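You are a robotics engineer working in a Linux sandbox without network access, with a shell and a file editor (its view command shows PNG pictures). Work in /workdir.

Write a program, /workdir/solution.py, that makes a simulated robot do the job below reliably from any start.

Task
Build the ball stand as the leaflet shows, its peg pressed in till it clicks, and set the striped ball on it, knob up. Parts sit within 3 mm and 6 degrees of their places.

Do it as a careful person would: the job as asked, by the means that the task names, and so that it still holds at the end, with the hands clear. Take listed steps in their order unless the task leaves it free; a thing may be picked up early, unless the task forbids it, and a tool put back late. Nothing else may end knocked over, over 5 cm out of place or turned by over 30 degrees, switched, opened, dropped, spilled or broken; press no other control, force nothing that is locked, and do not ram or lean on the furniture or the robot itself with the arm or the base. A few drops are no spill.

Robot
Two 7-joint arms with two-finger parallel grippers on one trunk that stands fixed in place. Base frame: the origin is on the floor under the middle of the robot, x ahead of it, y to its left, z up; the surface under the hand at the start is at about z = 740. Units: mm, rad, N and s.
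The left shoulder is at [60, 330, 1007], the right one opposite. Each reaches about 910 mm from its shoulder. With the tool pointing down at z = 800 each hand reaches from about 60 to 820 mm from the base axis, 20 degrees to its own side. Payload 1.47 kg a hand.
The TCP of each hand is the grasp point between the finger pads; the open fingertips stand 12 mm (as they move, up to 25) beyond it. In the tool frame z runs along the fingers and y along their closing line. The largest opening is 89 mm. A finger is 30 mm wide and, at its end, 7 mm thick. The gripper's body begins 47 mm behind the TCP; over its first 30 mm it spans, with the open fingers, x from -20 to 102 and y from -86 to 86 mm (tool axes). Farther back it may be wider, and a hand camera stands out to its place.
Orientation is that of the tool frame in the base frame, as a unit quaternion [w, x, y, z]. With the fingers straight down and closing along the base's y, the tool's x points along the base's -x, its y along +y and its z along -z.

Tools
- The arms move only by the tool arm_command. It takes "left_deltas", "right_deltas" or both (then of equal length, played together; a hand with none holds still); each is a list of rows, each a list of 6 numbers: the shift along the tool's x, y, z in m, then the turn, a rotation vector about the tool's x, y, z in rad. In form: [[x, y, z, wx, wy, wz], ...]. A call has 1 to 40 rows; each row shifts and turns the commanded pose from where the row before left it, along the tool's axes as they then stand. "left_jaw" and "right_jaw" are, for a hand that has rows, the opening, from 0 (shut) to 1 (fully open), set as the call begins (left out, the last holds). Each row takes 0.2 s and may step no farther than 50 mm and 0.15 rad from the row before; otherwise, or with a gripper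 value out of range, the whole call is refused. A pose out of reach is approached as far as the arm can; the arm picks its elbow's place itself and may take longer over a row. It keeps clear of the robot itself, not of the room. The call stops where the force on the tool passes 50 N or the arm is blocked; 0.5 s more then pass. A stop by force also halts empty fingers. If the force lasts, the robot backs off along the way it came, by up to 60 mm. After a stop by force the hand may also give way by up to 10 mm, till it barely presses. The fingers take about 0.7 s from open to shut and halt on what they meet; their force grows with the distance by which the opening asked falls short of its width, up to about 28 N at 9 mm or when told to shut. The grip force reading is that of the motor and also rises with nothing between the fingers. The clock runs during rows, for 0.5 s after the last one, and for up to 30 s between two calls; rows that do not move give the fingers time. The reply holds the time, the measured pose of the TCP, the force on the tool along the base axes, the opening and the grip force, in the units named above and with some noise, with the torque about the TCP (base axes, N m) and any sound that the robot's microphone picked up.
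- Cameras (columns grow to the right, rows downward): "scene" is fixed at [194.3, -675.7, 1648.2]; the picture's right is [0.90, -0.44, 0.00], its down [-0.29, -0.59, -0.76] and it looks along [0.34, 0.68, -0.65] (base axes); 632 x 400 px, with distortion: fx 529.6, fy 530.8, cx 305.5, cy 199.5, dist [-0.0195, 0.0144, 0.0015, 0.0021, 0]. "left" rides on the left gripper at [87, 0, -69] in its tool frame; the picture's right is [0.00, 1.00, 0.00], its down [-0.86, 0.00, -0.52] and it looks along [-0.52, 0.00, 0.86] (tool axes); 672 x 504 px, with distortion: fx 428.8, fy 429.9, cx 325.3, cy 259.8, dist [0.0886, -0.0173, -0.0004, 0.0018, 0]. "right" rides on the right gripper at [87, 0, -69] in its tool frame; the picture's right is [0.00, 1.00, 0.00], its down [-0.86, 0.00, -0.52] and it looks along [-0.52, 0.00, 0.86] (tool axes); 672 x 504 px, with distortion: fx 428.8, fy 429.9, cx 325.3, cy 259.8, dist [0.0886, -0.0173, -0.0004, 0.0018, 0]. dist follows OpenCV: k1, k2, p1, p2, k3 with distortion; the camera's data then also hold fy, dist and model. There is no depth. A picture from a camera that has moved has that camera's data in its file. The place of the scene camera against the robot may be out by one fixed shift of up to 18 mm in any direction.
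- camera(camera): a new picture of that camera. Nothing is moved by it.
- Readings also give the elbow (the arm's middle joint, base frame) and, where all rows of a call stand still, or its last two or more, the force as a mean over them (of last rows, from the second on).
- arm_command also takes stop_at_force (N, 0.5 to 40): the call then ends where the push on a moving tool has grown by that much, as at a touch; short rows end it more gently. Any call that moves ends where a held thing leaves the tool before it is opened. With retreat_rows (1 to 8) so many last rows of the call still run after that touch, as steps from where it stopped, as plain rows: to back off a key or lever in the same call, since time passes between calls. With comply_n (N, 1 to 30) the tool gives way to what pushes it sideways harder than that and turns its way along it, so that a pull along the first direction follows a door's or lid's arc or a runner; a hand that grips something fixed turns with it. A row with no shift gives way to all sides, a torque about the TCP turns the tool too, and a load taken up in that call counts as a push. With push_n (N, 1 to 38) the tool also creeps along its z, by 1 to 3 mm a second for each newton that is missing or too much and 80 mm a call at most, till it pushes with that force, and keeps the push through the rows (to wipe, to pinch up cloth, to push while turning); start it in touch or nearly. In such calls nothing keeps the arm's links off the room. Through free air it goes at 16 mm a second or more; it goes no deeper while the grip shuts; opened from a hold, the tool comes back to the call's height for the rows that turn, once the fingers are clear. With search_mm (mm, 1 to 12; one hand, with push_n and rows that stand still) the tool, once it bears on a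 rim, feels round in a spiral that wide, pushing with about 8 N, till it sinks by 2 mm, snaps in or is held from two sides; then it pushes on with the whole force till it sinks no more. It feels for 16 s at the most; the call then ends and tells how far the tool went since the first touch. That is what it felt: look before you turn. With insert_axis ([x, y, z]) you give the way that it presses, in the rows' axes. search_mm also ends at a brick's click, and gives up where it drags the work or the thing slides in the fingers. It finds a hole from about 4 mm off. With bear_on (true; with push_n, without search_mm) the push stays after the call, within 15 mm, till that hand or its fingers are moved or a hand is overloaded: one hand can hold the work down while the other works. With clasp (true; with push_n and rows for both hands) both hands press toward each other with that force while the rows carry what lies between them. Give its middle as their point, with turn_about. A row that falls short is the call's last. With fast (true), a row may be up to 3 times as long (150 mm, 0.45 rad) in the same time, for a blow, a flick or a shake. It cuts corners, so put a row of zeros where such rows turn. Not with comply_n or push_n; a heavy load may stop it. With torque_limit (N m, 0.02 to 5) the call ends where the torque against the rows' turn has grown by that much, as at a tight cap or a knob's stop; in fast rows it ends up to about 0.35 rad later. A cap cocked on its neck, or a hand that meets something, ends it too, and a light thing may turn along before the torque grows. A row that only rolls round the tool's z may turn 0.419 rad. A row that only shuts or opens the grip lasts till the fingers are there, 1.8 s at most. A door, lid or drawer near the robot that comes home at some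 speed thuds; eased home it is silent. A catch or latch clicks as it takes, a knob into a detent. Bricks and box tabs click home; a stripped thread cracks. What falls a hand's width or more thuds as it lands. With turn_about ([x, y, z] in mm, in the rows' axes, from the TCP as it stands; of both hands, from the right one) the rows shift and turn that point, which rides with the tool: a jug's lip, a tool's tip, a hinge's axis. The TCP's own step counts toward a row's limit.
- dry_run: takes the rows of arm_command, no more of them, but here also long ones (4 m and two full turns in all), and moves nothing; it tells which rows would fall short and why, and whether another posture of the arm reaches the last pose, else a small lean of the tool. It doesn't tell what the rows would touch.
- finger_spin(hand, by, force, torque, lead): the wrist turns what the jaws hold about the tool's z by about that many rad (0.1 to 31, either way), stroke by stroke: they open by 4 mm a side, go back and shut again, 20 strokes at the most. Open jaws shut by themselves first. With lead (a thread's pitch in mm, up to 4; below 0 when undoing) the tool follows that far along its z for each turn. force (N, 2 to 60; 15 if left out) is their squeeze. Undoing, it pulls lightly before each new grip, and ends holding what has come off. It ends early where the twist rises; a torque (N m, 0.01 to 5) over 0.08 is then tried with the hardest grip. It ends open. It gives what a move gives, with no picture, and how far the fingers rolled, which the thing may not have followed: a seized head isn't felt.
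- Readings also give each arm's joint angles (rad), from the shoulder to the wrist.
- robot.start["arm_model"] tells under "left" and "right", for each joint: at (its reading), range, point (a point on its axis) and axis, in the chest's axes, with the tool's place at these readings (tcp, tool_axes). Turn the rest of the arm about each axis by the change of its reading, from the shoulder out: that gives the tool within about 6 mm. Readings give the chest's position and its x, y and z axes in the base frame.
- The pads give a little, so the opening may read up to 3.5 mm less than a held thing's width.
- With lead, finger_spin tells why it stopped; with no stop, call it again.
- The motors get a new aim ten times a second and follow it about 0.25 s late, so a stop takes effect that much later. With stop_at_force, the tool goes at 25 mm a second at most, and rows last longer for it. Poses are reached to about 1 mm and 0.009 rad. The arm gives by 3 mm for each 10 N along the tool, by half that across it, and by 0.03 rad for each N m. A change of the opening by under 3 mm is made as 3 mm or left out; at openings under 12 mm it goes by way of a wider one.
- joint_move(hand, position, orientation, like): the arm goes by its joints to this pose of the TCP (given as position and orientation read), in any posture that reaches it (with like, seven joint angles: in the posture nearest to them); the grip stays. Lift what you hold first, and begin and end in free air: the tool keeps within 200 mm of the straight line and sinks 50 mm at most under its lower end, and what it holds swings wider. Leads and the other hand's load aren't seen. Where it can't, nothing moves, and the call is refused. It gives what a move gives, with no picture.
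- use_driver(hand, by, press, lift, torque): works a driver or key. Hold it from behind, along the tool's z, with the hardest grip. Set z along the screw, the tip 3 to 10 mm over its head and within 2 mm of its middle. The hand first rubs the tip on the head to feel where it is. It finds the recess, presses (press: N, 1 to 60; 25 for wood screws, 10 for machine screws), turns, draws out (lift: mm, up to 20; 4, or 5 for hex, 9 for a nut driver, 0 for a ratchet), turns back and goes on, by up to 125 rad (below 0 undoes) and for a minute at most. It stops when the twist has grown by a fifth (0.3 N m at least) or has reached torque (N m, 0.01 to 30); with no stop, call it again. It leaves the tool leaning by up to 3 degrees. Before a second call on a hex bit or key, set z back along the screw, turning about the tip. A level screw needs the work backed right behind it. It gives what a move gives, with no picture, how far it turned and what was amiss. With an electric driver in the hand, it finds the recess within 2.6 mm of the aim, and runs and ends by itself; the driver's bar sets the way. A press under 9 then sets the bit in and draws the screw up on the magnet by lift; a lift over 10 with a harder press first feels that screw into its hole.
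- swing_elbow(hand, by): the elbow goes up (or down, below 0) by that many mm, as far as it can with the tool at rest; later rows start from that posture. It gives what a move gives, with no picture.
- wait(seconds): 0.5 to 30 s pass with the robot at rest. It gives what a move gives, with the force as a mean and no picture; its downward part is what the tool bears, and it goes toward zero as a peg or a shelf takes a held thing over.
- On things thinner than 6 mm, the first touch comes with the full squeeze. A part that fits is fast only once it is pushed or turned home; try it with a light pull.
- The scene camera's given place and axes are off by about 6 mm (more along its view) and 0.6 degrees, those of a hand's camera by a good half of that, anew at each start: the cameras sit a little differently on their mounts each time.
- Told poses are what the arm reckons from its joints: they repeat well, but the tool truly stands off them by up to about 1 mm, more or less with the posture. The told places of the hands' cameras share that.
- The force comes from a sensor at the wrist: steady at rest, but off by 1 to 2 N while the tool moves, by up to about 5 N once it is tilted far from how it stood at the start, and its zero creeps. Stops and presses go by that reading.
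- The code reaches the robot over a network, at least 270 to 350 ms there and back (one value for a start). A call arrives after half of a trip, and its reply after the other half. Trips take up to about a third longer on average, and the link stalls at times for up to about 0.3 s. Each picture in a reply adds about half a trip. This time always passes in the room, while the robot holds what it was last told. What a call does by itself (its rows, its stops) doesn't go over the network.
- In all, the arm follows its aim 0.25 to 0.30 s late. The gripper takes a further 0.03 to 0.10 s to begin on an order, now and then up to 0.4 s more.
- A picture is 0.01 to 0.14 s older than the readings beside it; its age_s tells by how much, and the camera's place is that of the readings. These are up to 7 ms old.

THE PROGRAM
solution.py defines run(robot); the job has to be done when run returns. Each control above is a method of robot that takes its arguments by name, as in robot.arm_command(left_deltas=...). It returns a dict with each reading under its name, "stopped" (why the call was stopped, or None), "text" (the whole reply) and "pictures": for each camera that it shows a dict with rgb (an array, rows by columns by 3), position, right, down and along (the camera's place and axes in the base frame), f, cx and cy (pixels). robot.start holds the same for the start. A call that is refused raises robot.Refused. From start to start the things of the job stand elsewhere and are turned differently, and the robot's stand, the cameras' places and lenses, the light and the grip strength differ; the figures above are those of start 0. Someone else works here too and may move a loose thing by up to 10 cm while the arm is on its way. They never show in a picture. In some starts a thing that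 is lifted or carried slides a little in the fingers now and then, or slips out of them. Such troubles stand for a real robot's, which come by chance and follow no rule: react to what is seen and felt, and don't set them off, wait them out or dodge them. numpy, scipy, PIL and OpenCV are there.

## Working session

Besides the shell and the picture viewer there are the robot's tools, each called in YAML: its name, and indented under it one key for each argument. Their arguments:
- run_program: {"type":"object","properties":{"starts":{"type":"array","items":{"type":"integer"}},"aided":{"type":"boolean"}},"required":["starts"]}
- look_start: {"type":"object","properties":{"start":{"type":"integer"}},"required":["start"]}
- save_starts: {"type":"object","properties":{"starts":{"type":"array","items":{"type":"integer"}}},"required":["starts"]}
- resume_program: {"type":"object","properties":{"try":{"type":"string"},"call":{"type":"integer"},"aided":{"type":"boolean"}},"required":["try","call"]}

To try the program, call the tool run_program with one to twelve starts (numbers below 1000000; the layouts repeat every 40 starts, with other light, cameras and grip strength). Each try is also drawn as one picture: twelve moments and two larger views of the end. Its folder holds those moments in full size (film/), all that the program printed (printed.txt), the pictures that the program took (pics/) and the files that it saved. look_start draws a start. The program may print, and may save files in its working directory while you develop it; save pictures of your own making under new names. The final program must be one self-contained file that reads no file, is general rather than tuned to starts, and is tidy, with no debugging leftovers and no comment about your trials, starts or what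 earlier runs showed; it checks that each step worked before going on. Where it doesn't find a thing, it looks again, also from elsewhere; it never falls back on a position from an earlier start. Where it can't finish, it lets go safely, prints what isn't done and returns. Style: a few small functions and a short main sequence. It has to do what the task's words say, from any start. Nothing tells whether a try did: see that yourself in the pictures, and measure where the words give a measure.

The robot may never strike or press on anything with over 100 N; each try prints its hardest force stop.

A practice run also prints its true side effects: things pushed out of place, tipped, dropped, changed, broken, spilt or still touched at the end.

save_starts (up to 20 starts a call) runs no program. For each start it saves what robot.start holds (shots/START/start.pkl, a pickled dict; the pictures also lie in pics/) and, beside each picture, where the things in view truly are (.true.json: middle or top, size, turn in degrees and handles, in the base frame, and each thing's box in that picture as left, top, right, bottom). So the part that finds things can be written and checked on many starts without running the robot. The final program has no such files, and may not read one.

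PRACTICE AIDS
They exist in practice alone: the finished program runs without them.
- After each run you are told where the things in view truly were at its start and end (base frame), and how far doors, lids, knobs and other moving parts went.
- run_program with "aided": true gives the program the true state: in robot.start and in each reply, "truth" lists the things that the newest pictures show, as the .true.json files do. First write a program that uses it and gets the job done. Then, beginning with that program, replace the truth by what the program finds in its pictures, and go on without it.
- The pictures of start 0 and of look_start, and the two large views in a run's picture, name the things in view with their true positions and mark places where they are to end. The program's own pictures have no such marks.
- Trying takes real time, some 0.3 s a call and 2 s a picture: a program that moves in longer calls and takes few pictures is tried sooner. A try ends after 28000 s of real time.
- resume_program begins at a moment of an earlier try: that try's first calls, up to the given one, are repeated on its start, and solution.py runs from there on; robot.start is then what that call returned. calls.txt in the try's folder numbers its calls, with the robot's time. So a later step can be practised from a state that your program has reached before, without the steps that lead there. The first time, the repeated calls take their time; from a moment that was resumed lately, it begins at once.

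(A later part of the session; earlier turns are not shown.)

```bash
cd /workdir; cat dev/p0_head.py dev/p1_shapes.py dev/p2_vision.py
```

```text
"""Builds the ball stand of the leaflet and sets the striped ball on it.

Every part is a small solid model that is fitted to the edges in the hand cameras' pictures. Lengths are in mm
and poses are 4 x 4 matrices in the base frame.
"""
import contextlib
import functools
import itertools
from dataclasses import dataclass

import cv2
import numpy as np
from scipy.ndimage import maximum_filter1d
from scipy.spatial.transform import Rotation

TABLE = 740.0
X, Y, Z = np.eye(3)


class Trouble(Exception):
    """A step did not work out."""


# ---------------------------------------------------------------- poses

def shift(x=0.0, y=0.0, z=0.0):
    pose = np.eye(4)
    pose[:3, 3] = x, y, z
    return pose


def twist(step):
    """The pose made of a shift (mm) and a rotation vector (rad)."""
    pose = shift(*step[:3])
    pose[:3, :3] = cv2.Rodrigues(np.array(step[3:], float))[0]
    return pose


def untwist(pose):
    return np.r_[pose[:3, 3], Rotation.from_matrix(pose[:3, :3]).as_rotvec()]


def turn(axis, degrees):
    return twist(np.r_[0, 0, 0, np.radians(degrees) * axis])


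def inverse(pose):
    return np.linalg.inv(pose)


def apply(pose, points):
    return points @ pose[:3, :3].T + pose[:3, 3]


def unit(vectors):
    return vectors / np.maximum(np.linalg.norm(vectors, axis=-1, keepdims=True), 1e-9)


def angle(a, b):
    return np.degrees(np.arccos(np.clip(unit(a) @ unit(b), -1, 1)))


def heading(vector):
    return np.degrees(np.arctan2(vector[1], vector[0]))


def wrap(degrees):
    return (degrees + 180) % 360 - 180


def apart(a, b):
    """Distance and angle (degrees) between two poses."""
    step = untwist(inverse(a) @ b)
    return np.linalg.norm(step[:3]), np.degrees(np.linalg.norm(step[3:]))


def on_table(x, y, yaw=0.0):
    return shift(x, y, TABLE) @ turn(Z, yaw)


def raised(pose, height):
    return shift(z=height) @ pose


def backed(pose, distance):
    return pose @ shift(z=-distance)


def tilt(pose):
    return angle(pose[:3, 2], Z)


def swing(a, b):
    """The shortest rotation vector that takes direction a to direction b."""
    return unit(np.cross(a, b)) * np.radians(angle(a, b))


def tool_pose(position, yaw, lean=(0, 0, 0)):
    """The tool pointing down, turned by yaw and then leant by a rotation vector."""
    return twist(np.r_[position, lean]) @ turn(Z, yaw) @ turn(Y, 180)


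def yaw_and_lean(pose):
    lean = swing(-Z, pose[:3, 2])
    return heading(-(twist(np.r_[0, 0, 0, -lean]) @ pose)[:3, 0]), lean


# ---------------------------------------------------------------- shapes

BEVEL = 0.7  # radius of the rounded edges


class Shape:
    """Boxes (x0, x1, y0, y1, z0, z1), turned parts about z, a sphere and the rims of holes (x, y, r, z).

    A turned part is (inner radius, outer radius, z0, z1, chamfer at z0, chamfer at z1).
    """

    def __init__(self, boxes=(), turned=(), sphere=0, holes=(), spacing=1.5):
        self.boxes = np.sort(np.array(boxes, float).reshape(-1, 3, 2), axis=2)
        self.turned, self.sphere, self.holes, self.spacing = turned, sphere, holes, spacing
        corners = [*self.boxes.transpose(0, 2, 1).reshape(-1, 3), *(sphere * directions(50) if sphere else [])]
        corners += [(s * r, s * r, z) for _, r, z0, z1, _, _ in turned for s, z in ((-1, z0), (1, z1))]
        self.low, self.high = np.min(corners, axis=0), np.max(corners, axis=0)
        self.middle, self.radius = (self.low + self.high) / 2, np.linalg.norm(self.high - self.low) / 2

    def distance(self, points):
        """Signed distance from the surface."""
        def signed(*gaps):
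            return np.sqrt(sum(np.maximum(g, 0) ** 2 for g in gaps)) + np.minimum(np.maximum.reduce(gaps), 0)
        x, y, z = np.moveaxis(points, -1, 0)
        best = np.sqrt(x * x + y * y + z * z) - self.sphere if self.sphere else np.full(x.shape, np.inf)
        for box in self.boxes:
            best = np.minimum(best, signed(*(np.maximum(lo - v, v - hi) for v, (lo, hi) in zip((x, y, z), box))))
        for r0, r1, z0, z1, c0, c1 in self.turned:
            r = np.hypot(x, y)
            drum = signed(np.maximum((r0 or -r1) - r, r - r1), np.maximum(z0 - z, z - z1))
            best = np.minimum(best, np.maximum(drum, 0.7 * (r - r1 + np.maximum(z0 + c0 - z, z + c1 - z1))))
        return best

    def surface(self):
        """Points spread over the surface."""
        parts = [self.sphere * directions(500)] if self.sphere else []
        for box in self.boxes:
            grid = np.stack(np.meshgrid(*(np.linspace(lo, hi, int((hi - lo) / (4 * self.spacing)) + 2)
                                          for lo, hi in box)), -1).reshape(-1, 3)
            parts.append(grid[((grid == box[:, 0]) | (grid == box[:, 1])).any(axis=1)])
        for r0, r1, z0, z1, _, _ in self.turned:
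            parts += [circle(z * Z, r, 4 * self.spacing)[0] for r in np.linspace(max(r0, 1), r1, int(r1 - r0) // 8 + 2)
                      for z in np.linspace(z0, z1, int(z1 - z0) // 6 + 2)]
        return np.concatenate(parts)

    def pieces(self):
        """The corners of convex pieces that make up the shape."""
        found = [np.array(list(itertools.product(*box))) for box in self.boxes]
        for r0, r1, z0, z1, _, _ in self.turned:
            rims = np.stack([circle(z * Z, 1, 0.4)[0] * [r, r, 1] for r in (r0, r1) for z in (z0, z1)], axis=1)
            found += list(np.concatenate([rims, np.roll(rims, 1, axis=0)], axis=1)) if r0 else [rims.reshape(-1, 3)]
        return found + ([self.sphere * directions(300)] if self.sphere else [])

    def creases(self):
        """Points on the fixed edges, their tangents and, where they are rounded, the sum of both faces' normals."""
        found = [np.zeros((3, 0, 3)), *(circle((x, y, z), r, self.spacing) for x, y, r, z in self.holes)]
        for r0, r1, z0, z1, c0, c1 in self.turned:
            rims = dict.fromkeys([(r0, z0), (r0, z1), (r1 - c0, z0), (r1, z0 + c0), (r1, z1 - c1), (r1 - c1, z1)])
            found += [circle(z * Z, r, self.spacing) for r, z in rims if r]
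        for box, axis, i, j in itertools.product(self.boxes, range(3), (0, 1), (0, 1)):
            along, u, v = np.roll(np.eye(3), -axis, axis=0)
            corner = box[(axis + 1) % 3, i] * u + box[(axis + 2) % 3, j] * v
            points, tangents, _ = segment(corner + box[axis, 0] * along, corner + box[axis, 1] * along, self.spacing)
            filled = sum(self.distance(points + 0.1 * (a * u + b * v)) < 0 for a in (-1, 1) for b in (-1, 1))
            corner = np.outer(filled == 1, (2 * i - 1) * u + (2 * j - 1) * v)
            found.append([column[filled % 2 == 1] for column in (points, tangents, corner)])
        return [np.concatenate(column) for column in zip(*found)]

    def outline(self, eye):
        """The edges and contours as seen from the eye, hidden ones included: points, tangents, and how far
        rounding moves each point in the picture."""
        found = [self.creases]
        for _, r, z0, z1, c0, c1 in self.turned:
            if np.hypot(*eye[:2]) > 1.1 * r:
                for side in (-1, 1):
                    foot = r * turn(Z, heading(eye) + side * np.degrees(np.arccos(r / np.hypot(*eye[:2]))))[:3, 0]
                    found.append(segment(foot + (z0 + c0) * Z, foot + (z1 - c1) * Z, self.spacing))
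        if self.sphere:
            ratio = self.sphere / np.linalg.norm(eye)
            rim = circle(self.sphere * ratio * Z, self.sphere * np.sqrt(1 - ratio ** 2), self.spacing)
            found.append([apply(twist(np.r_[0, 0, 0, swing(Z, eye)]), column) for column in rim])
        points, tangents, corners = (np.concatenate(column) for column in zip(*found))
        across = unit(np.cross(tangents, eye - points))
        bulge = np.sum(across * corners, axis=1, keepdims=True)
        inset = np.where(np.abs(bulge) > 1, bulge - np.sign(bulge), 0.3 * bulge)
        return points, tangents, -BEVEL * inset * across


def circle(centre, radius, spacing):
    t = np.linspace(0, 2 * np.pi, int(2 * np.pi * radius / spacing) + 4, endpoint=False)
    outward = np.c_[np.cos(t), np.sin(t), 0 * t]
    return centre + radius * outward, np.cross(Z, outward), 0 * outward


def segment(a, b, spacing):
    length = np.linalg.norm(b - a)
    points = a + np.outer(np.linspace(1.2, length - 1.2, int(max(length - 2.4, 0) / spacing) + 2), unit(b - a))
    return points, 0 * points + unit(b - a), 0 * points


def directions(count):
    """Evenly spread unit vectors."""
    z, t = np.linspace(-1, 1, count), np.arange(count) * np.pi * (3 - np.sqrt(5))
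    return np.c_[np.sqrt(1 - z * z) * np.cos(t), np.sqrt(1 - z * z) * np.sin(t), z]


NECK = 54.0  # from the stand's middle to a post


def rail_shape(z0, z1):
    """A rail whose middle is cut away but for the layer from z0 to z1."""
    half = [(10.5, NECK - 9.5, -10, 10), (NECK - 9.5, NECK + 9.5, -4, 4), (NECK + 9.5, 76, -10, 10)]
    return Shape([(s * x0, s * x1, y0, y1, 0, 24) for x0, x1, y0, y1 in half for s in (-1, 1)]
                 + [(-10.5, 10.5, -10, 10, z0, z1)], holes=[(0, 0, 4, z0), (0, 0, 4, z1)])


SHAPES = {
    "lower rail": rail_shape(0, 12),
    "cross rail": rail_shape(12, 24),
    "peg": Shape(turned=[(0, 3.45, 0, 19, 1, 0), (0, 8, 19, 34.2, 0, 2.2)], spacing=1),
    "post": Shape([(-9, 9, -9, -4.3, 0, 24.4), (-9, 9, 4.3, 9, 0, 24.4), (-9, 9, -9, 9, 24.4, 74)],
                  [(0, 4, 74, 84, 0, 1.6)]),
    "top ring": Shape(turned=[(36, 67, 0, 10, 0, 0)], spacing=2,
                      holes=[(*NECK * a, 4.75, z) for a in (X[:2], Y[:2], -X[:2], -Y[:2]) for z in (0, 10)]),
    "ball": Shape(turned=[(0, 12.5, 46.5, 50.5, 0, 0), (0, 8.9, 50.5, 74, 0, 1)], sphere=48, spacing=2),
    "sphere": Shape(sphere=48, spacing=2),
    "cork ring": Shape(turned=[(24, 36, 0, 14, 0, 0)], spacing=2),
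    "block": Shape([(-25, 25, -25, 25, 0, 24)], holes=[(0, 0, 4, 24)], spacing=2),
    "leaflet": Shape([(0, 1, -210, 210, 0, 297)], spacing=6),
}
LEAFLET_BULK = Shape([(0, 170, -210, 210, 0, 297)])
ROUND = ("peg", "ball", "cork ring")

# The ways in which each kind of thing can lie on the table, the upright one first.
RAIL_RESTS = [np.eye(4), shift(0, 12, 10) @ turn(X, 90), shift(0, 0, 24) @ turn(X, 180)]
ON_END = shift(-12, 0, 76) @ turn(Y, 90)  # how a fallen rail is stood up on its way to being righted
RESTS = {
    "lower rail": RAIL_RESTS,
    "cross rail": RAIL_RESTS,
    "peg": [shift(-17, 0, 8) @ turn(Y, 90), shift(0, 0, 34) @ turn(Y, 180)],
    "post": [np.eye(4)] + [shift(-42, 0, 9) @ turn(Y, 90) @ turn(Z, a) for a in (0, 90)],
    "top ring": [np.eye(4)],
    "ball": [shift(z=48), shift(z=48) @ turn(Y, 124)],
    "sphere": [shift(z=52)],
    "cork ring": [np.eye(4)],
    "block": [np.eye(4)],
    "leaflet": [turn(Y, 27)],
}


@dataclass(eq=False)
class Thing:
    kind: str
    pose: np.ndarray

    @property
    def shape(self):
        return SHAPES[self.kind]

    @property
    def middle(self):
        return apply(self.pose, self.shape.middle)

    @property
    def surface(self):
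        return apply(self.pose, self.shape.surface)

    @property
    def solid(self):
        return LEAFLET_BULK if self.kind == "leaflet" else self.shape, self.pose


def nearness(points, solids, limit=30.0):
    """The distance of each point from the nearest of the (shape, pose) pairs, up to the limit."""
    flat = points.reshape(-1, 3)
    best = np.full(len(flat), float(limit))
    low, high = flat.min(axis=0, initial=np.inf), flat.max(axis=0, initial=-np.inf)
    for shape, pose in solids:
        middle = apply(pose, shape.middle)
        if np.linalg.norm(middle - np.clip(middle, low, high)) < shape.radius + limit:
            local = (flat - pose[:3, 3]) @ pose[:3, :3]
            near = ((local > shape.low - limit) & (local < shape.high + limit)).all(axis=1)
            if near.any():
                best[near] = np.minimum(best[near], shape.distance(local[near]))
    return best.reshape(points.shape[:-1])


def fingertip(opening):
    """How far the fingertips stand beyond the TCP."""
    return np.interp(opening, [0, 8, 27, 36, 53, 71, 89], [24.5, 25, 25, 24.4, 22.2, 18.2, 12])


def finger_boxes(opening):
    half, tip = opening / 2, fingertip(opening)
    parts = [(15, 0, 7, -42, 0), (9, 0, 14, -42, -11), (16, 2, 19, -62, -40), (8, 15, 32, -75, -46)]
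    return [(-x, x, s * (half + y0), s * (half + y1), tip + z0, tip + z1)
            for x, y0, y1, z0, z1 in parts for s in (-1, 1)]


CAMERA = shift(86.8, 0, -69.5) @ turn(Y, -31.13) @ turn(Z, 90)  # in the tool frame

# ---------------------------------------------------------------- pictures

class Picture:
    """A hand camera's picture, with its colours referred to the grey of the table."""

    def __init__(self, data, arm):
        self.arm, self.fingers = arm, Shape(finger_boxes(arm.opening))
        self.told = shift(*data["position"])
        self.told[:3, :3] = Rotation.from_matrix(np.c_[data["right"], data["down"], data["along"]]).as_matrix()
        self.tool = self.told @ inverse(CAMERA)
        self.focal = np.array([data["f"], data.get("fy", data["f"])])
        self.centre = np.array([data["cx"], data["cy"]]) - 0.5
        self.lens = data.get("dist", np.zeros(5))
        self.sway = np.eye(4)
        rgb = cv2.GaussianBlur(np.asarray(data["rgb"], np.float32), (0, 0), 0.6)
        self.size = np.array(rgb.shape[1::-1])
        self.rgb = rgb / table_grey(rgb)
        red, green, blue = np.moveaxis(np.log(cv2.GaussianBlur(self.rgb, (0, 0), 0.8) + 0.1), -1, 0)
        self.maps = {"wood": ramp(red - blue, 0.12, 0.26) * ramp(red - green, 0.95, 0.75),
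                     "red": ramp(red - green, 0.65, 0.9), "blue": ramp(blue - red, 0.35, 0.6)}
        stripes = cv2.medianBlur(self.maps["red"] + self.maps["blue"], 5)
        self.maps["paper"] = np.maximum.reduce([ramp(green, 0.4, 0.55), self.maps["wood"], stripes])
        self.maps["striped"] = np.minimum(stripes, cv2.dilate(cv2.medianBlur(self.maps["red"], 5), np.ones((71, 71))))

    @property
    def pose(self):
        return self.told @ self.arm.mount @ self.sway

    def project(self, points):
        """Pixels of the points, and which of them lie in the picture."""
        local = (points - self.pose[:3, 3]) @ self.pose[:3, :3]
        x, y = np.moveaxis(np.clip(local[..., :2] / np.maximum(local[..., 2:], 1), -1.5, 1.5), -1, 0)
        k1, k2, p1, p2, k3 = self.lens
        r = x * x + y * y
        gain = 1 + r * (k1 + r * (k2 + r * k3))
        pixels = self.centre + self.focal * np.stack([x * gain + 2 * p1 * x * y + p2 * (r + 2 * x * x),
                                                      y * gain + p1 * (r + 2 * y * y) + 2 * p2 * x * y], -1)
        return pixels, (local[..., 2] > 20) & (r < 1.5) & ((pixels > 3) & (pixels < self.size - 4)).all(axis=-1)

    def covered(self, things, margin):
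        """The pixels that the fingers or the things cover, widened by a margin."""
        mask = np.zeros(self.size[::-1], np.uint8)
        for shape, pose in [(self.fingers, self.tool), *solids(things)]:
            for piece in shape.pieces:
                pixels, seen = self.project(apply(pose, piece))
                if seen.any():
                    cv2.fillConvexPoly(mask, cv2.convexHull(np.round(pixels).astype(np.int32)), 1)
        return cv2.dilate(mask, cv2.getStructuringElement(cv2.MORPH_ELLIPSE, (2 * margin + 1,) * 2))

    def hidden(self, points, thing, scene):
        """Which points of the thing are out of sight."""
        eye = self.pose[:3, 3]
        toward, length = unit(eye - points)[:, None], np.linalg.norm(eye - points, axis=1)[:, None]
        steps, near = np.r_[0.7, 1.5, 2.5, 4, 6:60:3, 60:200:6], np.arange(70, 150, 4.0)
        ray = points[:, None] + steps[:, None] * toward
        own = nearness(ray[:, :26], solids([thing]), 1) < -0.1
        others = (nearness(ray, solids(scene, thing), 2) < 0.6) & (steps < length - 15) & (steps > 1)
        fingers = (nearness(eye - near[:, None] * toward, [(self.fingers, self.tool)], 4) < 2.5) & (near < length)
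        return own.any(axis=1) | others.any(axis=1) | fingers.any(axis=1)


def table_grey(rgb):
    """The median colour of the pixels that look most like the table."""
    pixels = rgb[:330:4, ::4].reshape(-1, 3) + 1
    tint = np.log(pixels[:, 0] / pixels[:, 2])
    return np.median(pixels[np.abs(tint - np.percentile(tint, 25)) < 0.1], axis=0)


def ramp(values, zero, one):
    return np.clip((values - zero) / (one - zero), 0, 1)


def sample(image, pixels):
    flat = pixels.reshape(-1, 2).astype(np.float32)
    padded = np.pad(flat, ((0, 512 - len(flat) % 512), (0, 0))).reshape(-1, 512, 2)
    values = cv2.remap(image, padded, None, cv2.INTER_LINEAR, borderMode=cv2.BORDER_REPLICATE)
    return values.reshape(-1, *image.shape[2:])[:len(flat)].reshape(*pixels.shape[:-1], *image.shape[2:])


# ---------------------------------------------------------------- fitting models to edges

def visible_edges(picture, thing, scene):
    """Points on the thing's edges that the picture shows, and their tangents, in the thing's frame."""
    points, tangents, inset = thing.shape.outline(apply(inverse(thing.pose), picture.pose[:3, 3]))
    keep = picture.project(apply(thing.pose, points))[1]
    if keep.any():
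        keep[keep] = ~picture.hidden(apply(thing.pose, points[keep]), thing, scene)
    return (points + inset)[keep], tangents[keep]


def sightings(group, pictures, scene):
    """Each picture and thing that it shows, with the visible edges."""
    scene = [*group, *(thing for thing in scene if thing not in group)]
    found = [(picture, thing, visible_edges(picture, thing, scene)) for picture in pictures for thing in group]
    return [entry for entry in found if len(entry[2][0]) > 5]


def match_edges(picture, pose, edges, reach):
    """Looks across each edge, reach pixels to either side, for the picture's edge.

    Returns the points, the change of their pixels across the edge for each mm, the offsets found and their weights.
    """
    points = apply(pose, edges[0])
    pixels = picture.project(points)[0]
    jacobian = np.stack([picture.project(points + 0.1 * axis)[0] - pixels for axis in (X, Y, Z)], -1) / 0.1
    along = unit(np.einsum("nij,nj->ni", jacobian, edges[1] @ pose[:3, :3].T))
    across = np.c_[-along[:, 1], along[:, 0]]
    offsets = np.arange(-reach - 1.5, reach + 1.6, 0.5)
    line = pixels[:, None] + offsets[:, None] * across[:, None]
    profile = sum(sample(picture.rgb, line + t * along[:, None]) for t in (-1, 0, 1)) / 3
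    change = (profile[:, 3:] - profile[:, :-3]) / 1.5
    offsets = offsets[:-3] + 0.75
    slope = np.sqrt(change.mean(axis=2) ** 2 + 3 * (change[..., 0] - change[..., 2]) ** 2)
    left, mid, right = slope[:, :-2], slope[:, 1:-1], slope[:, 2:]
    merit = np.sqrt(mid) * ((mid >= left) & (mid > right)) * np.exp(-(offsets[1:-1] / reach) ** 2)
    best = np.arange(len(points)), merit.argmax(axis=1)
    bend = np.maximum(2 * mid[best] - left[best] - right[best], 1e-6)
    offset = offsets[1:-1][best[1]] + 0.25 * np.clip((right[best] - left[best]) / bend, -1, 1)
    weight = ramp(mid[best], 0.025, 0.15) * (merit[best] > 0)
    return points, np.einsum("ni,nij->nj", across, jacobian), offset, weight


def sensitivity(frame, points, gradients):
    """The change of the pixels for a small twist of the points in the given frame."""
    local, gradients = apply(inverse(frame), points), gradients @ frame[:3, :3]
    return np.c_[gradients, np.cross(local, gradients)]


def trust(offset, weight, reach):
    return weight / (1 + (offset / (0.3 * reach)) ** 2)


# How far a thing may be off, along (mm) and about (rad) three axes.
ON_TABLE = np.array([10, 10, 0.01, 1e-4, 1e-4, 0.3])
SLIDING = np.array([10, 10, 0.01, 1e-4, 1e-4, 1e-4])
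ACROSS_PADS = np.array([0.01, 1, 0.01, 0.02, 1e-4, 0.003])
ALONG_PADS = np.array([0.3, 0.3, 0.75, 0.005, 0.02, 0.002])
ADRIFT = np.array([10, 10, 10, 1e-4, 1e-4, 1e-4])
FREE = np.array([10, 10, 10, 0.3, 0.3, 0.3])
FIXED = np.array([0.01, 0.01, 0.01, 1e-4, 1e-4, 1e-4])


def fit(group, pictures, scene, leeway=ON_TABLE, reaches=(8, 4, 2), frame=None):
    """Moves the things, as one body, onto their edges. The leeway is meant in the frame's axes."""
    frame = shift(*group[0].middle) if frame is None else frame
    local, total = [inverse(frame) @ thing.pose for thing in group], np.zeros(6)
    spin = np.r_[0, 0, 0, local[0][:3, 2]] * all(thing.kind in ROUND for thing in group)
    stiffness = np.diag(leeway ** -2.0) + 1e8 * np.outer(spin, spin)
    for reach in reaches:
        seen = sightings(group, pictures, scene)
        for _ in range(3):
            normal, pull = stiffness, -stiffness @ total
            for picture, thing, edges in seen:
                points, gradients, offset, weight = match_edges(picture, thing.pose, edges, reach)
                rows = sensitivity(frame, points, gradients)
                weighted = rows.T * trust(offset, weight, reach)
                normal, pull = normal + weighted @ rows, pull + weighted @ offset
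            total = total + np.linalg.solve(normal, pull)
            for thing, pose in zip(group, local):
                thing.pose = frame @ twist(total) @ pose
    return agreement(seen)


def agreement(seen, tolerance=1.5):
    """The share of the edges in sight that the pictures confirm; one half if there are none."""
    hits = count = 0
    for picture, thing, edges in seen:
        offset, weight = match_edges(picture, thing.pose, edges, 2 * tolerance)[2:]
        hits, count = hits + np.sum(np.sqrt(weight) * np.exp(-(offset / tolerance) ** 4)), count + len(offset)
    return (hits + 4) / (count + 8)


def edge_count(seen):
    return sum(len(points) for _, _, (points, _) in seen)


def adopt(thing, pose, pictures, scene, leeway, frame=None, least=1.5, gain=0.04):
    """Fits the thing from another pose and keeps the result if it is clearly elsewhere and agrees clearly better.
    Returns the agreement."""
    trial, before = Thing(thing.kind, pose), agreement(sightings([thing], pictures, scene))
    after = fit([trial], pictures, [other for other in scene if other is not thing], leeway, (12, 6, 3, 2), frame)
    LOG('adopt', thing.kind, float(before), float(after), float(np.linalg.norm(trial.surface - thing.surface, axis=1).max()), D(thing.pose, trial.pose))
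    if after < before + gain or np.linalg.norm(trial.surface - thing.surface, axis=1).max() < least:
        return before
    thing.pose = trial.pose
    return after


def solids(things, *but):
    return [(thing.shape, thing.pose) for thing in things if thing not in but]


def calibrate(arms, things, pictures, scene):
    """Finds how the cameras truly sit on the hands, from things on the table seen from many sides."""
    blocks = [*arms, *things, *pictures]
    leeway = np.concatenate([[3, 3, 3, 0.008, 0.008, 0.008]] * len(arms) + [ON_TABLE] * len(things)
                            + [[0.2, 0.2, 0.2, 3e-4, 3e-4, 3e-4]] * len(pictures))
    total = np.zeros(len(leeway))
    total[:6 * len(arms)] = np.concatenate([untwist(arm.mount) for arm in arms])
    starts = {thing: (shift(*thing.middle), thing.pose) for thing in things}
    for reach in (12, 8, 4, 2):
        seen = sightings(things, pictures, scene)
        for _ in range(3):
            normal, pull = np.diag(1 / leeway ** 2), -total / leeway ** 2
            for picture, thing, edges in seen:
                points, gradients, offset, weight = match_edges(picture, thing.pose, edges, reach)
                by_camera = -sensitivity(picture.pose, points, gradients)
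                rows = np.c_[by_camera, sensitivity(starts[thing][0], points, gradients), by_camera]
                index = np.concatenate([6 * blocks.index(b) + np.arange(6) for b in (picture.arm, thing, picture)])
                weighted = rows.T * trust(offset, weight * (points[:, 2] > TABLE + 2), reach)
                normal[np.ix_(index, index)] += weighted @ rows
                pull[index] += weighted @ offset
            total += np.linalg.solve(normal, pull)
            steps = dict(zip(blocks, map(twist, total.reshape(-1, 6))))
            for arm in arms:
                arm.mount = steps[arm]
            for thing, (frame, pose) in starts.items():
                thing.pose = frame @ steps[thing] @ inverse(frame) @ pose
            for picture in pictures:
                picture.sway = steps[picture]
```

```bash
cd /workdir; cat dev/p3_detect.py dev/p4_arm.py dev/p5_plan.py
```

```text
# ---------------------------------------------------------------- finding things

CELL = 2.5
PLAN = np.stack(np.meshgrid(np.arange(270, 980, CELL), np.arange(-530, 530, CELL), indexing="ij"), -1)

# What stands on the table, in the order in which it is sought, each thing hiding its pixels from the later ones.
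INVENTORY = ["leaflet", "ball", "top ring", "lower rail", "cross rail", "block", "cork ring",
             "post", "post", "post", "post", "peg"]
COLOURS = {"leaflet": "paper", "sphere": "striped"}
# What a thing's outline from above leaves open, so that its edges have to tell.
DOUBTS = {kind: [turn(Z, a) for a in angles] for kind, angles in
          {"top ring": range(0, 90, 10), "post": range(0, 180, 30), "peg": (0, 180, 30, -30), "block": (0, 45)}.items()}
DOUBTS["sphere"] = [shift(x, y) for x in (0, -13, 13) for y in (0, -13, 13)]


def layer(pictures, masks, colour, height):
    """For a level plane above the table, the share of the pictures that show the colour at each of its points."""
    points = np.dstack([PLAN, np.full(PLAN.shape[:2], TABLE + height)]).astype(np.float32)
    total = count = 0
    for picture, mask in zip(pictures, masks):
        pixels, seen = picture.project(points)
        seen = seen & (sample(mask, pixels) == 0)
        total, count = total + seen * sample(picture.maps[colour], pixels), count + seen
    return (total / (count + 0.7)).astype(np.float32)


def likely_places(kind, rest, pictures, masks, count=3):
    """The places and turns at which a section through the resting thing best matches the pictures."""
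    thing = Thing(kind, rest)
    height = {"leaflet": 10, "sphere": 65, "peg": thing.middle[2]}.get(kind, min(thing.surface[:, 2].max() - 2, 70))
    evidence = layer(pictures, masks, COLOURS.get(kind, "wood"), height)
    span = np.arange(-1.0 * int(thing.shape.radius / CELL + 6), int(thing.shape.radius / CELL + 6) + 1) * CELL
    patch = np.stack(np.meshgrid(span, span, [height], indexing="ij"), -1)[:, :, 0]
    step = int(400 / np.abs(thing.surface[:, :2]).max())
    yaws = {"leaflet": range(-45, 46, 3), "sphere": [0], "top ring": [0], "cork ring": [0]}.get(kind, range(0, 360, step))
    scores = []
    for yaw in yaws:
        gap = nearness(apply(turn(Z, -yaw), patch), [thing.solid], 12)
        inside, around = gap < 0, (gap > 3) & (gap < 11)
        kernel = inside / inside.sum() - around / around.sum()
        scores.append(cv2.filter2D(evidence, -1, kernel.astype(np.float32), borderType=cv2.BORDER_CONSTANT))
    best, which, places = np.max(scores, axis=0), np.argmax(scores, axis=0), []
    least = max(0.6 * best.max(), 0.08)
    while len(places) < count and best.max() > least:
        peak = np.unravel_index(best.argmax(), best.shape)
        places.append(on_table(*PLAN[peak], yaws[which[peak]]))
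        best[np.linalg.norm(PLAN - PLAN[peak], axis=-1) < 25] = 0
    return places


def best_views(thing, pictures, scene, count):
    """The pictures that show the most of the thing, from the nearest."""
    def worth(sighting):
        return -len(sighting[2][0]) / np.linalg.norm(sighting[0].pose[:3, 3] - thing.middle)
    return [picture for picture, _, _ in sorted(sightings([thing], pictures, scene), key=worth)[:count]]


def try_out(kind, pose, views, scene):
    """Fits a thing in each view alone, which needs no calibration. Returns its score and the best fit."""
    trials = [Thing(kind, pose) for _ in views]
    leeway, reaches = ADRIFT if kind == "sphere" else ON_TABLE, (20, 8, 3) if kind in COLOURS else (9, 3)
    scores = [fit([trial], [view], scene, leeway, reaches) for trial, view in zip(trials, views)]
    return sum(scores) / max(len(scores), 2), trials[np.argmax(scores)]


def find(kind, pictures, scene, any_rest=False):
    """The thing of this kind that best fits what the scene does not yet explain, or None."""
    if kind == "ball":
        sphere = find("sphere", pictures, scene)
        return sphere and oriented(sphere, pictures, scene)
    masks = [picture.covered(scene, 5) for picture in pictures]
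    results = []
    for rest in RESTS[kind] if any_rest else RESTS[kind][:1]:
        for place in likely_places(kind, rest, pictures, masks):
            views = best_views(Thing(kind, place @ rest), pictures, scene, 4)
            if views:
                results += [try_out(kind, place @ doubt @ rest, views, scene) for doubt in DOUBTS.get(kind, [np.eye(4)])]
    results = [(score, thing) for score, thing in results if nearness(thing.surface, solids(scene), 1).min() > -7]
    LOG('find', kind, [(round(float(s), 2), t.middle.round().tolist()) for s, t in sorted(results, key=lambda r: -r[0])[:4]])
    score, thing = max(results, key=lambda result: result[0], default=(0, None))
    return thing if score > 0.38 else None


def oriented(sphere, pictures, scene, *guesses):
    """The ball in this sphere: its axis is that of the three red and three blue stripes, with the knob at one end."""
    centre, normals = sphere.pose[:3, 3], directions(1500)
    points, total, count = centre + sphere.shape.sphere * normals, np.zeros(1500), np.full(1500, 0.3)
    for picture in pictures:
        pixels, seen = picture.project(points)
        seen &= np.sum(normals * unit(picture.pose[:3, 3] - points), axis=1) > 0.3
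        if seen.any():
            seen[seen] = ~picture.hidden(points[seen], sphere, scene)
            total += seen * (sample(picture.maps["red"], pixels) - sample(picture.maps["blue"], pixels))
            count += seen

    def stripiness(pose):
        local = normals @ pose[:3, :3]
        return abs(np.sum(total / count * np.exp(3j * np.arctan2(local[:, 1], local[:, 0]))))
    pose = max((twist(np.r_[centre, swing(Z, axis)]) for axis in directions(3000)[1500:]), key=stripiness)

    def support(trial):
        return (fit([trial], pictures, scene, FREE, (8, 4, 2)) - 0.4) * edge_count(sightings([trial], pictures, scene))
    return max((Thing("ball", p) for p in (*guesses, pose, pose @ turn(X, 180)) if apply(p, 70 * Z)[2] > TABLE), key=support)


def missing(things):
    kinds = list(INVENTORY)
    for thing in things:
        kinds.remove(thing.kind)
    return kinds


def refit(thing, pictures, scene):
    """Fits a known thing anew, also at another height or tilt if need be. Returns the agreement."""
    score = fit([thing], pictures, scene, FREE if thing.kind == "ball" else ON_TABLE, (12, 6, 3, 2))
    if thing.kind == "ball" and score > 0.4:
        others = [other for other in scene if other is not thing]
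        thing.pose = oriented(Thing("sphere", shift(*thing.pose[:3, 3])), pictures, others, thing.pose).pose
        return agreement(sightings([thing], pictures, scene))
    return score if thing.kind in ("ball", "leaflet") else recheck(thing, pictures, scene)


def recheck(thing, pictures, scene):
    return adopt(thing, thing.pose, pictures, scene, FREE, least=2.5, gain=0.1)


def settle_doubts(things, pictures, scene):
    """Tells which way the posts' slots and pins point and which rail has its notch up."""
    rails, posts = ([thing for thing in things if word in thing.kind] for word in ("rail", "post"))
    for thing in rails + posts:
        fit([thing], pictures, scene, ON_TABLE, (12, 6, 3, 2))
        pose, doubts = thing.pose, [RAIL_RESTS[2] if thing in rails else turn(Z, 90)]
        if thing in posts and tilt(pose) > 45:
            doubts += [shift(z=74) @ turn(X, 180) @ turn(Z, spin) for spin in (0, 90)]
        for doubt in doubts:
            adopt(thing, pose @ doubt, pictures, scene, ON_TABLE, gain=0.03)
    if len(rails) == 2 and all(tilt(rail.pose) > 170 for rail in rails):
        rails[0].pose, rails[1].pose = rails[1].pose @ RAIL_RESTS[2], rails[0].pose @ RAIL_RESTS[2]


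# ---------------------------------------------------------------- arms

WIDEST = 88.8
HOME_JOINTS = [-0.38, -0.25, 0, 2.2, 0, 1.2, -0.38]


class Arm:
    def __init__(self, robot, name):
        self.robot, self.name = robot, name
        self.side = 1 if name == "left" else -1
        self.shoulder = np.array([60, 330 * self.side, 1007.0])
        self.home = tool_pose([430, 480 * self.side, 1030], 180)
        self.mount = self.offset = self.lead = np.eye(4)
        self.held = self.hold = None
        self.read(robot.start)

    def read(self, reply):
        self.reply = reply
        self.told = shift(*reply[self.name + "_position"])
        self.told[:3, :3] = Rotation.from_quat(np.roll(reply[self.name + "_orientation"], -1)).as_matrix()
        self.opening = reply[self.name + "_opening"]
        self.roll = np.degrees(reply[self.name + "_joint angles"][6])
        self.follow()
        if self.held and self.opening < 4:
            lost, self.held = self.held, None
            LOG('LOST', lost.kind, reply['text'])
            raise Trouble(f"the {lost.kind} slipped out of the fingers")
        return reply

    def follow(self):
        self.pose = self.told @ self.offset
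        if self.held:
            self.held.pose = self.pose @ self.hold

    def look(self):
        """Takes a picture, and from now on reckons the tool's pose as the camera's data do."""
        reply = self.robot.camera(camera=self.name); _recent.append(reply.get('truth') or [])
        data = reply["pictures"][self.name]
        picture = Picture(data, self)
        KEEP(picture, data)
        self.offset = inverse(self.told) @ picture.tool
        self.follow()
        return picture

    def route(self, *goals):
        """Poses a row apart through the goals. The wrist turns the way round that its joint allows."""
        def winding(pose, about):
            yaw, lean = yaw_and_lean(pose)
            middle = heading(pose[:3, 3] - self.shoulder) + 180 + about
            return np.r_[pose[:3, 3], middle + wrap(yaw - middle), lean]
        poses, last = [self.pose], winding(self.pose, 0.5 * self.side * self.roll)
        for goal in (winding(goal, 0) for goal in goals):
            step = goal - last
            count = int(max(np.linalg.norm(step[:3]) / 40, (np.radians(abs(step[3])) + np.linalg.norm(step[4:])) / 0.13))
            poses += [tool_pose(p[:3], p[3], p[4:]) for p in np.linspace(last, goal, count + 2)[1:]]
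            last = goal
        return poses

    def play(self, poses, opening=None, **options):
        """Moves through the poses and settles. Returns why the move was cut short, or None."""
        rows = rows_through([self.pose @ self.lead, *poses, poses[-1]])
        if opening is not None:
            options[self.name + "_jaw"] = float(np.clip(opening / WIDEST, 0, 1))
        stopped, self.lead = None, np.eye(4)
        while rows and not stopped:
            stopped = self.read(self.robot.arm_command(**{self.name + "_deltas": rows[:40]}, **options))["stopped"]
            rows = rows[40:]
        LOGCALL(self, poses[-1], opening, options)
        # The arm lands in small steps, so only a part of a small miss is made good by the next move.
        distance, degrees = apart(self.pose, poses[-1])
        kept = [0.6 * (distance < 2.5 and not stopped)] * 3 + [degrees < 0.7] * 3
        self.lead = twist(untwist(inverse(self.pose) @ poses[-1]) * kept)
        return stopped

    def go(self, *goals, **options):
        if self.play(self.route(*goals)[1:], **options):
            raise Trouble(f"the {self.name} hand was stopped on its way")

    def grip(self, opening):
        self.play([self.pose @ self.lead] * 4, opening)

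    def bear_down(self, goal, force):
        """Pushes straight down toward the goal, and again while that helps. Returns the height left."""
        heights = [np.inf, np.inf]
        while len(heights) < 4 or heights[-1] < heights[-2] - 1:
            steps = np.arange(self.pose[2, 3] - goal[2, 3] - 2, -8 - 0.7 * force, -2.0)
            self.play([raised(goal, height) for height in steps] or [goal], stop_at_force=force)
            heights.append(self.pose[2, 3] - goal[2, 3])
            if heights[-1] < 1.2:
                break
        return heights[-1]

    def reaches(self, *goals):
        poses = self.route(*goals)
        poses = poses[:-1:len(poses) // 38 + 1] + poses[-1:]
        reply = self.robot.dry_run(**{self.name + "_deltas": rows_through(poses)})
        if self.name + " hand would fall short" in reply: LOG('dry', reply['text'][:300])
        return self.name + " hand would fall short" not in reply

    def reset_posture(self):
        quaternion = np.roll(Rotation.from_matrix(self.home[:3, :3]).as_quat(), 1)
        with contextlib.suppress(self.robot.Refused):
            self.read(self.robot.joint_move(hand=self.name, position=self.home[:3, 3].tolist(),
                                            orientation=quaternion.tolist(), like=HOME_JOINTS))
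            self.lead = np.eye(4)

    def strain(self, poses):
        """How awkward each of the tool poses is for this arm; infinite where it is out of reach."""
        along = poses[..., :3, 2]
        wrist = poses[..., :3, 3] - 247 * along - self.shoulder
        depth = np.sum(wrist * along, axis=-1)
        across = np.linalg.norm(wrist - depth[..., None] * along, axis=-1)
        stretch = np.hypot(depth, across - 76)
        lean = np.degrees(np.arccos(np.clip(-along[..., 2], -1, 1)))
        camera = poses[..., :2, 0] + along[..., :2] * poses[..., 2:3, 0] / np.maximum(1 - along[..., 2:], 1e-6)
        outward = np.sum(camera * unit(poses[..., :2, 3] - self.shoulder[:2]), axis=-1)
        cost = (lean / 20) ** 2 + ramp(stretch, 560, 640) * 4 + ramp(outward, 0, -0.8) * 2
        return np.where((stretch < 640) & (stretch > 230) & (lean < 62) & (outward > -0.8), cost, np.inf)


def rows_through(poses):
    return [(untwist(inverse(a) @ b) * [1e-3, 1e-3, 1e-3, 1, 1, 1]).tolist() for a, b in zip(poses, poses[1:])]


@functools.cache
def gripper_points(opening):
    """Points on the surface of the fingers, the gripper with its camera and the wrist, in the tool frame."""
    links = [(-10, 10, s * (opening / 2 + 15), s * (opening / 2 + 50), -90, -28) for s in (-1, 1)]
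    body = [(-24, 24, -54, 54, -90, -45), (-39, 39, -54, 54, -150, -90), (-62, -33, -35, 35, -122, -78),
            (72, 112, -18, 18, -102, -56), (30, 95, -18, 18, -135, -95)]
    bulk = Shape(links + body, [(40, 44, -200, -150, 0, 0), (116, 120, -300, -210, 0, 0)], spacing=2.2)
    return np.r_[Shape(finger_boxes(opening), spacing=0.7).surface, bulk.surface]


# ---------------------------------------------------------------- grasps

@dataclass(eq=False)
class Grasp:
    pose: np.ndarray  # of the tool, in the thing's frame
    width: float
    cost: float
    seats: bool  # whether the part can be fitted to the stand in this grasp


# Where each kind can be pinched, the best first: a frame with y along the closing line, the width, how far the
# fingertips may pass that point, and a cost.
RAIL_PINCHES = [(shift(x, 0, 12) @ turn(X, a), width, 8, cost + a / 90) for x, cost in ((30, 0), (64, 3))
                for a, width in ((0, 20), (90, 24))]
PINCHES = {
    "lower rail": RAIL_PINCHES,
    "cross rail": RAIL_PINCHES,
    "peg": [(shift(z=28), 16, 7, 0)],
    "post": [(shift(z=62), 18, 12, 0), (shift(z=62) @ turn(Z, 90), 18, 12, 1)],
    "top ring": [(turn(Z, a) @ shift(0, 50, 5), 34.3, 3.5, cost) for a, cost in ((45, 0), (15, 3), (75, 3))],
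    "ball": [(shift(z=63), 17.6, 10, 0)],
}
FOLDS = {"lower rail": 2, "cross rail": 2, "peg": 24, "post": 2, "top ring": 4, "ball": 24}
SLACK = 16  # how much wider than a thing the fingers are opened round it
HOVER = 80  # how far the tool stands back for a look


def alike(kind, poses):
    """All the poses that look the same as the given ones."""
    return np.array([pose @ turn(Z, 360 * i / FOLDS[kind]) for pose in poses for i in range(FOLDS[kind])])


def shows_the_joint(kind, pose):
    """Whether the camera, in this grasp, sees where the part meets the stand."""
    slant = angle(pose[:3, 2], -Z)
    if kind == "peg":
        return 25 < slant < 45 and pose[2, 0] < 0
    return slant < 21 and (kind != "cross rail" or inverse(pose)[0, 3] > 0) or kind in ("lower rail", "ball")


@functools.cache
def grasps(kind):
    """The grasps at which the gripper itself stays clear of the thing."""
    found = []
    for frame, width, deepest, cost in PINCHES[kind]:
        points = gripper_points(round(width + 7))[::3]
        for pitch, flip, side, share in itertools.product(range(0, 360, 10), (0, 180), (0, -9, 9), (1, 0.7, 0.4, 0.15)):
            pose = frame @ turn(Y, pitch) @ turn(Z, flip) @ shift(side, 0, share * deepest - fingertip(width))
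            if nearness(apply(pose, points), [(SHAPES[kind], np.eye(4))], 3).min() > 1:
                seats = cost == 0 and shows_the_joint(kind, pose)
                blind = SHAPES[kind].distance((pose @ CAMERA)[:3, 3]) < 40
                found.append(Grasp(pose, width, cost + abs(side) / 6 + 4 * (1 - share) + 4 * blind, seats))
    return found


def room(poses, points, obstacles, limit=15.0):
    """The least gap between the points, carried through the poses, and the obstacles."""
    gap = limit
    for pose in poses:
        gap = min(gap, nearness(apply(pose, points), obstacles, limit).min())
        if gap < 2:
            break
    return gap


def crowding(tool, opening, obstacles):
    """A cost for how narrowly the gripper gets to the pose and away; infinite if it does not."""
    points = gripper_points(round(opening))
    if apply(tool, points)[:, 2].min() < TABLE + 1.2:
        return np.inf
    gap = room([tool, *(move(tool, d) for d in (25, 50, HOVER) for move in (backed, raised))], points, obstacles)
    return np.inf if gap < 2 else 12 / gap - 0.8


def stations(arm, poses, choices):
    """The tool's pose and a first cost for each pose of a thing (rows) and each grasp (columns)."""
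    tools = poses[:, None] @ np.array([grasp.pose for grasp in choices])
    tip = np.array([fingertip(grasp.width) for grasp in choices])
    half = np.array([grasp.width + SLACK for grasp in choices]) / 2 + 7
    up = tools[..., 2, :]
    lowest = up[..., 3] + tip * up[..., 2] - 15 * np.abs(up[..., 0]) - half * np.abs(up[..., 1])
    return tools, np.where(lowest > TABLE + 1.2, arm.strain(tools), np.inf)


@dataclass(eq=False)
class Target:
    poses: list  # any of which will do
    base: list = ()  # the things that will carry the part, if not the table
    entry: float = 0  # how far above its place the part first meets them
    final: bool = False


@dataclass(eq=False)
class Move:
    thing: Thing
    target: Target
    arm: Arm
    grasp: Grasp
    pick: np.ndarray  # poses of the thing
    place: np.ndarray


def moves(arms, thing, target, obstacles):
    """Yields ways to take the thing to the target in one grasp, the best first.

    The costly check for collisions is made only for the candidate that is best so far.
    """
    choices = [grasp for grasp in grasps(thing.kind) if grasp.seats or not target.final]
    ends = alike(thing.kind, [thing.pose]), alike(thing.kind, target.poses)
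    tables = [[np.concatenate(column, axis=1) for column in zip(*(stations(arm, poses, choices) for arm in arms))]
              for poses in ends]
    base = np.tile([grasp.cost for grasp in choices], len(arms))
    total = base + sum(cost.min(axis=0) for _, cost in tables)
    checked = set()
    while np.isfinite(total.min()) and len(checked) < 1500:
        column = total.argmin()
        grasp, rows = choices[column % len(choices)], [cost[:, column].argmin() for _, cost in tables]
        end = next((end for end in (0, 1) if (end, rows[end], column) not in checked), None)
        if end is None:
            COST[0] = total[column]
            yield Move(thing, target, arms[column // len(choices)], grasp, ends[0][rows[0]], ends[1][rows[1]])
            base += 3 * (np.abs(total - total[column]) < 1.5)
            base[column] = np.inf
            total = base + sum(cost.min(axis=0) for _, cost in tables)
        else:
            tools, cost = tables[end]
            checked.add((end, rows[end], column))
            cost[rows[end], column] += crowding(tools[rows[end], column], grasp.width + SLACK, obstacles)
            total[column] = base[column] + sum(cost[:, column].min() for _, cost in tables)


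def within_reach(move):
    start, end = move.pick @ move.grasp.pose, move.place @ move.grasp.pose
    return move.arm.reaches(raised(backed(start, HOVER), 40), start, raised(start, 100), raised(end, 100), end,
                            backed(end, HOVER))
```

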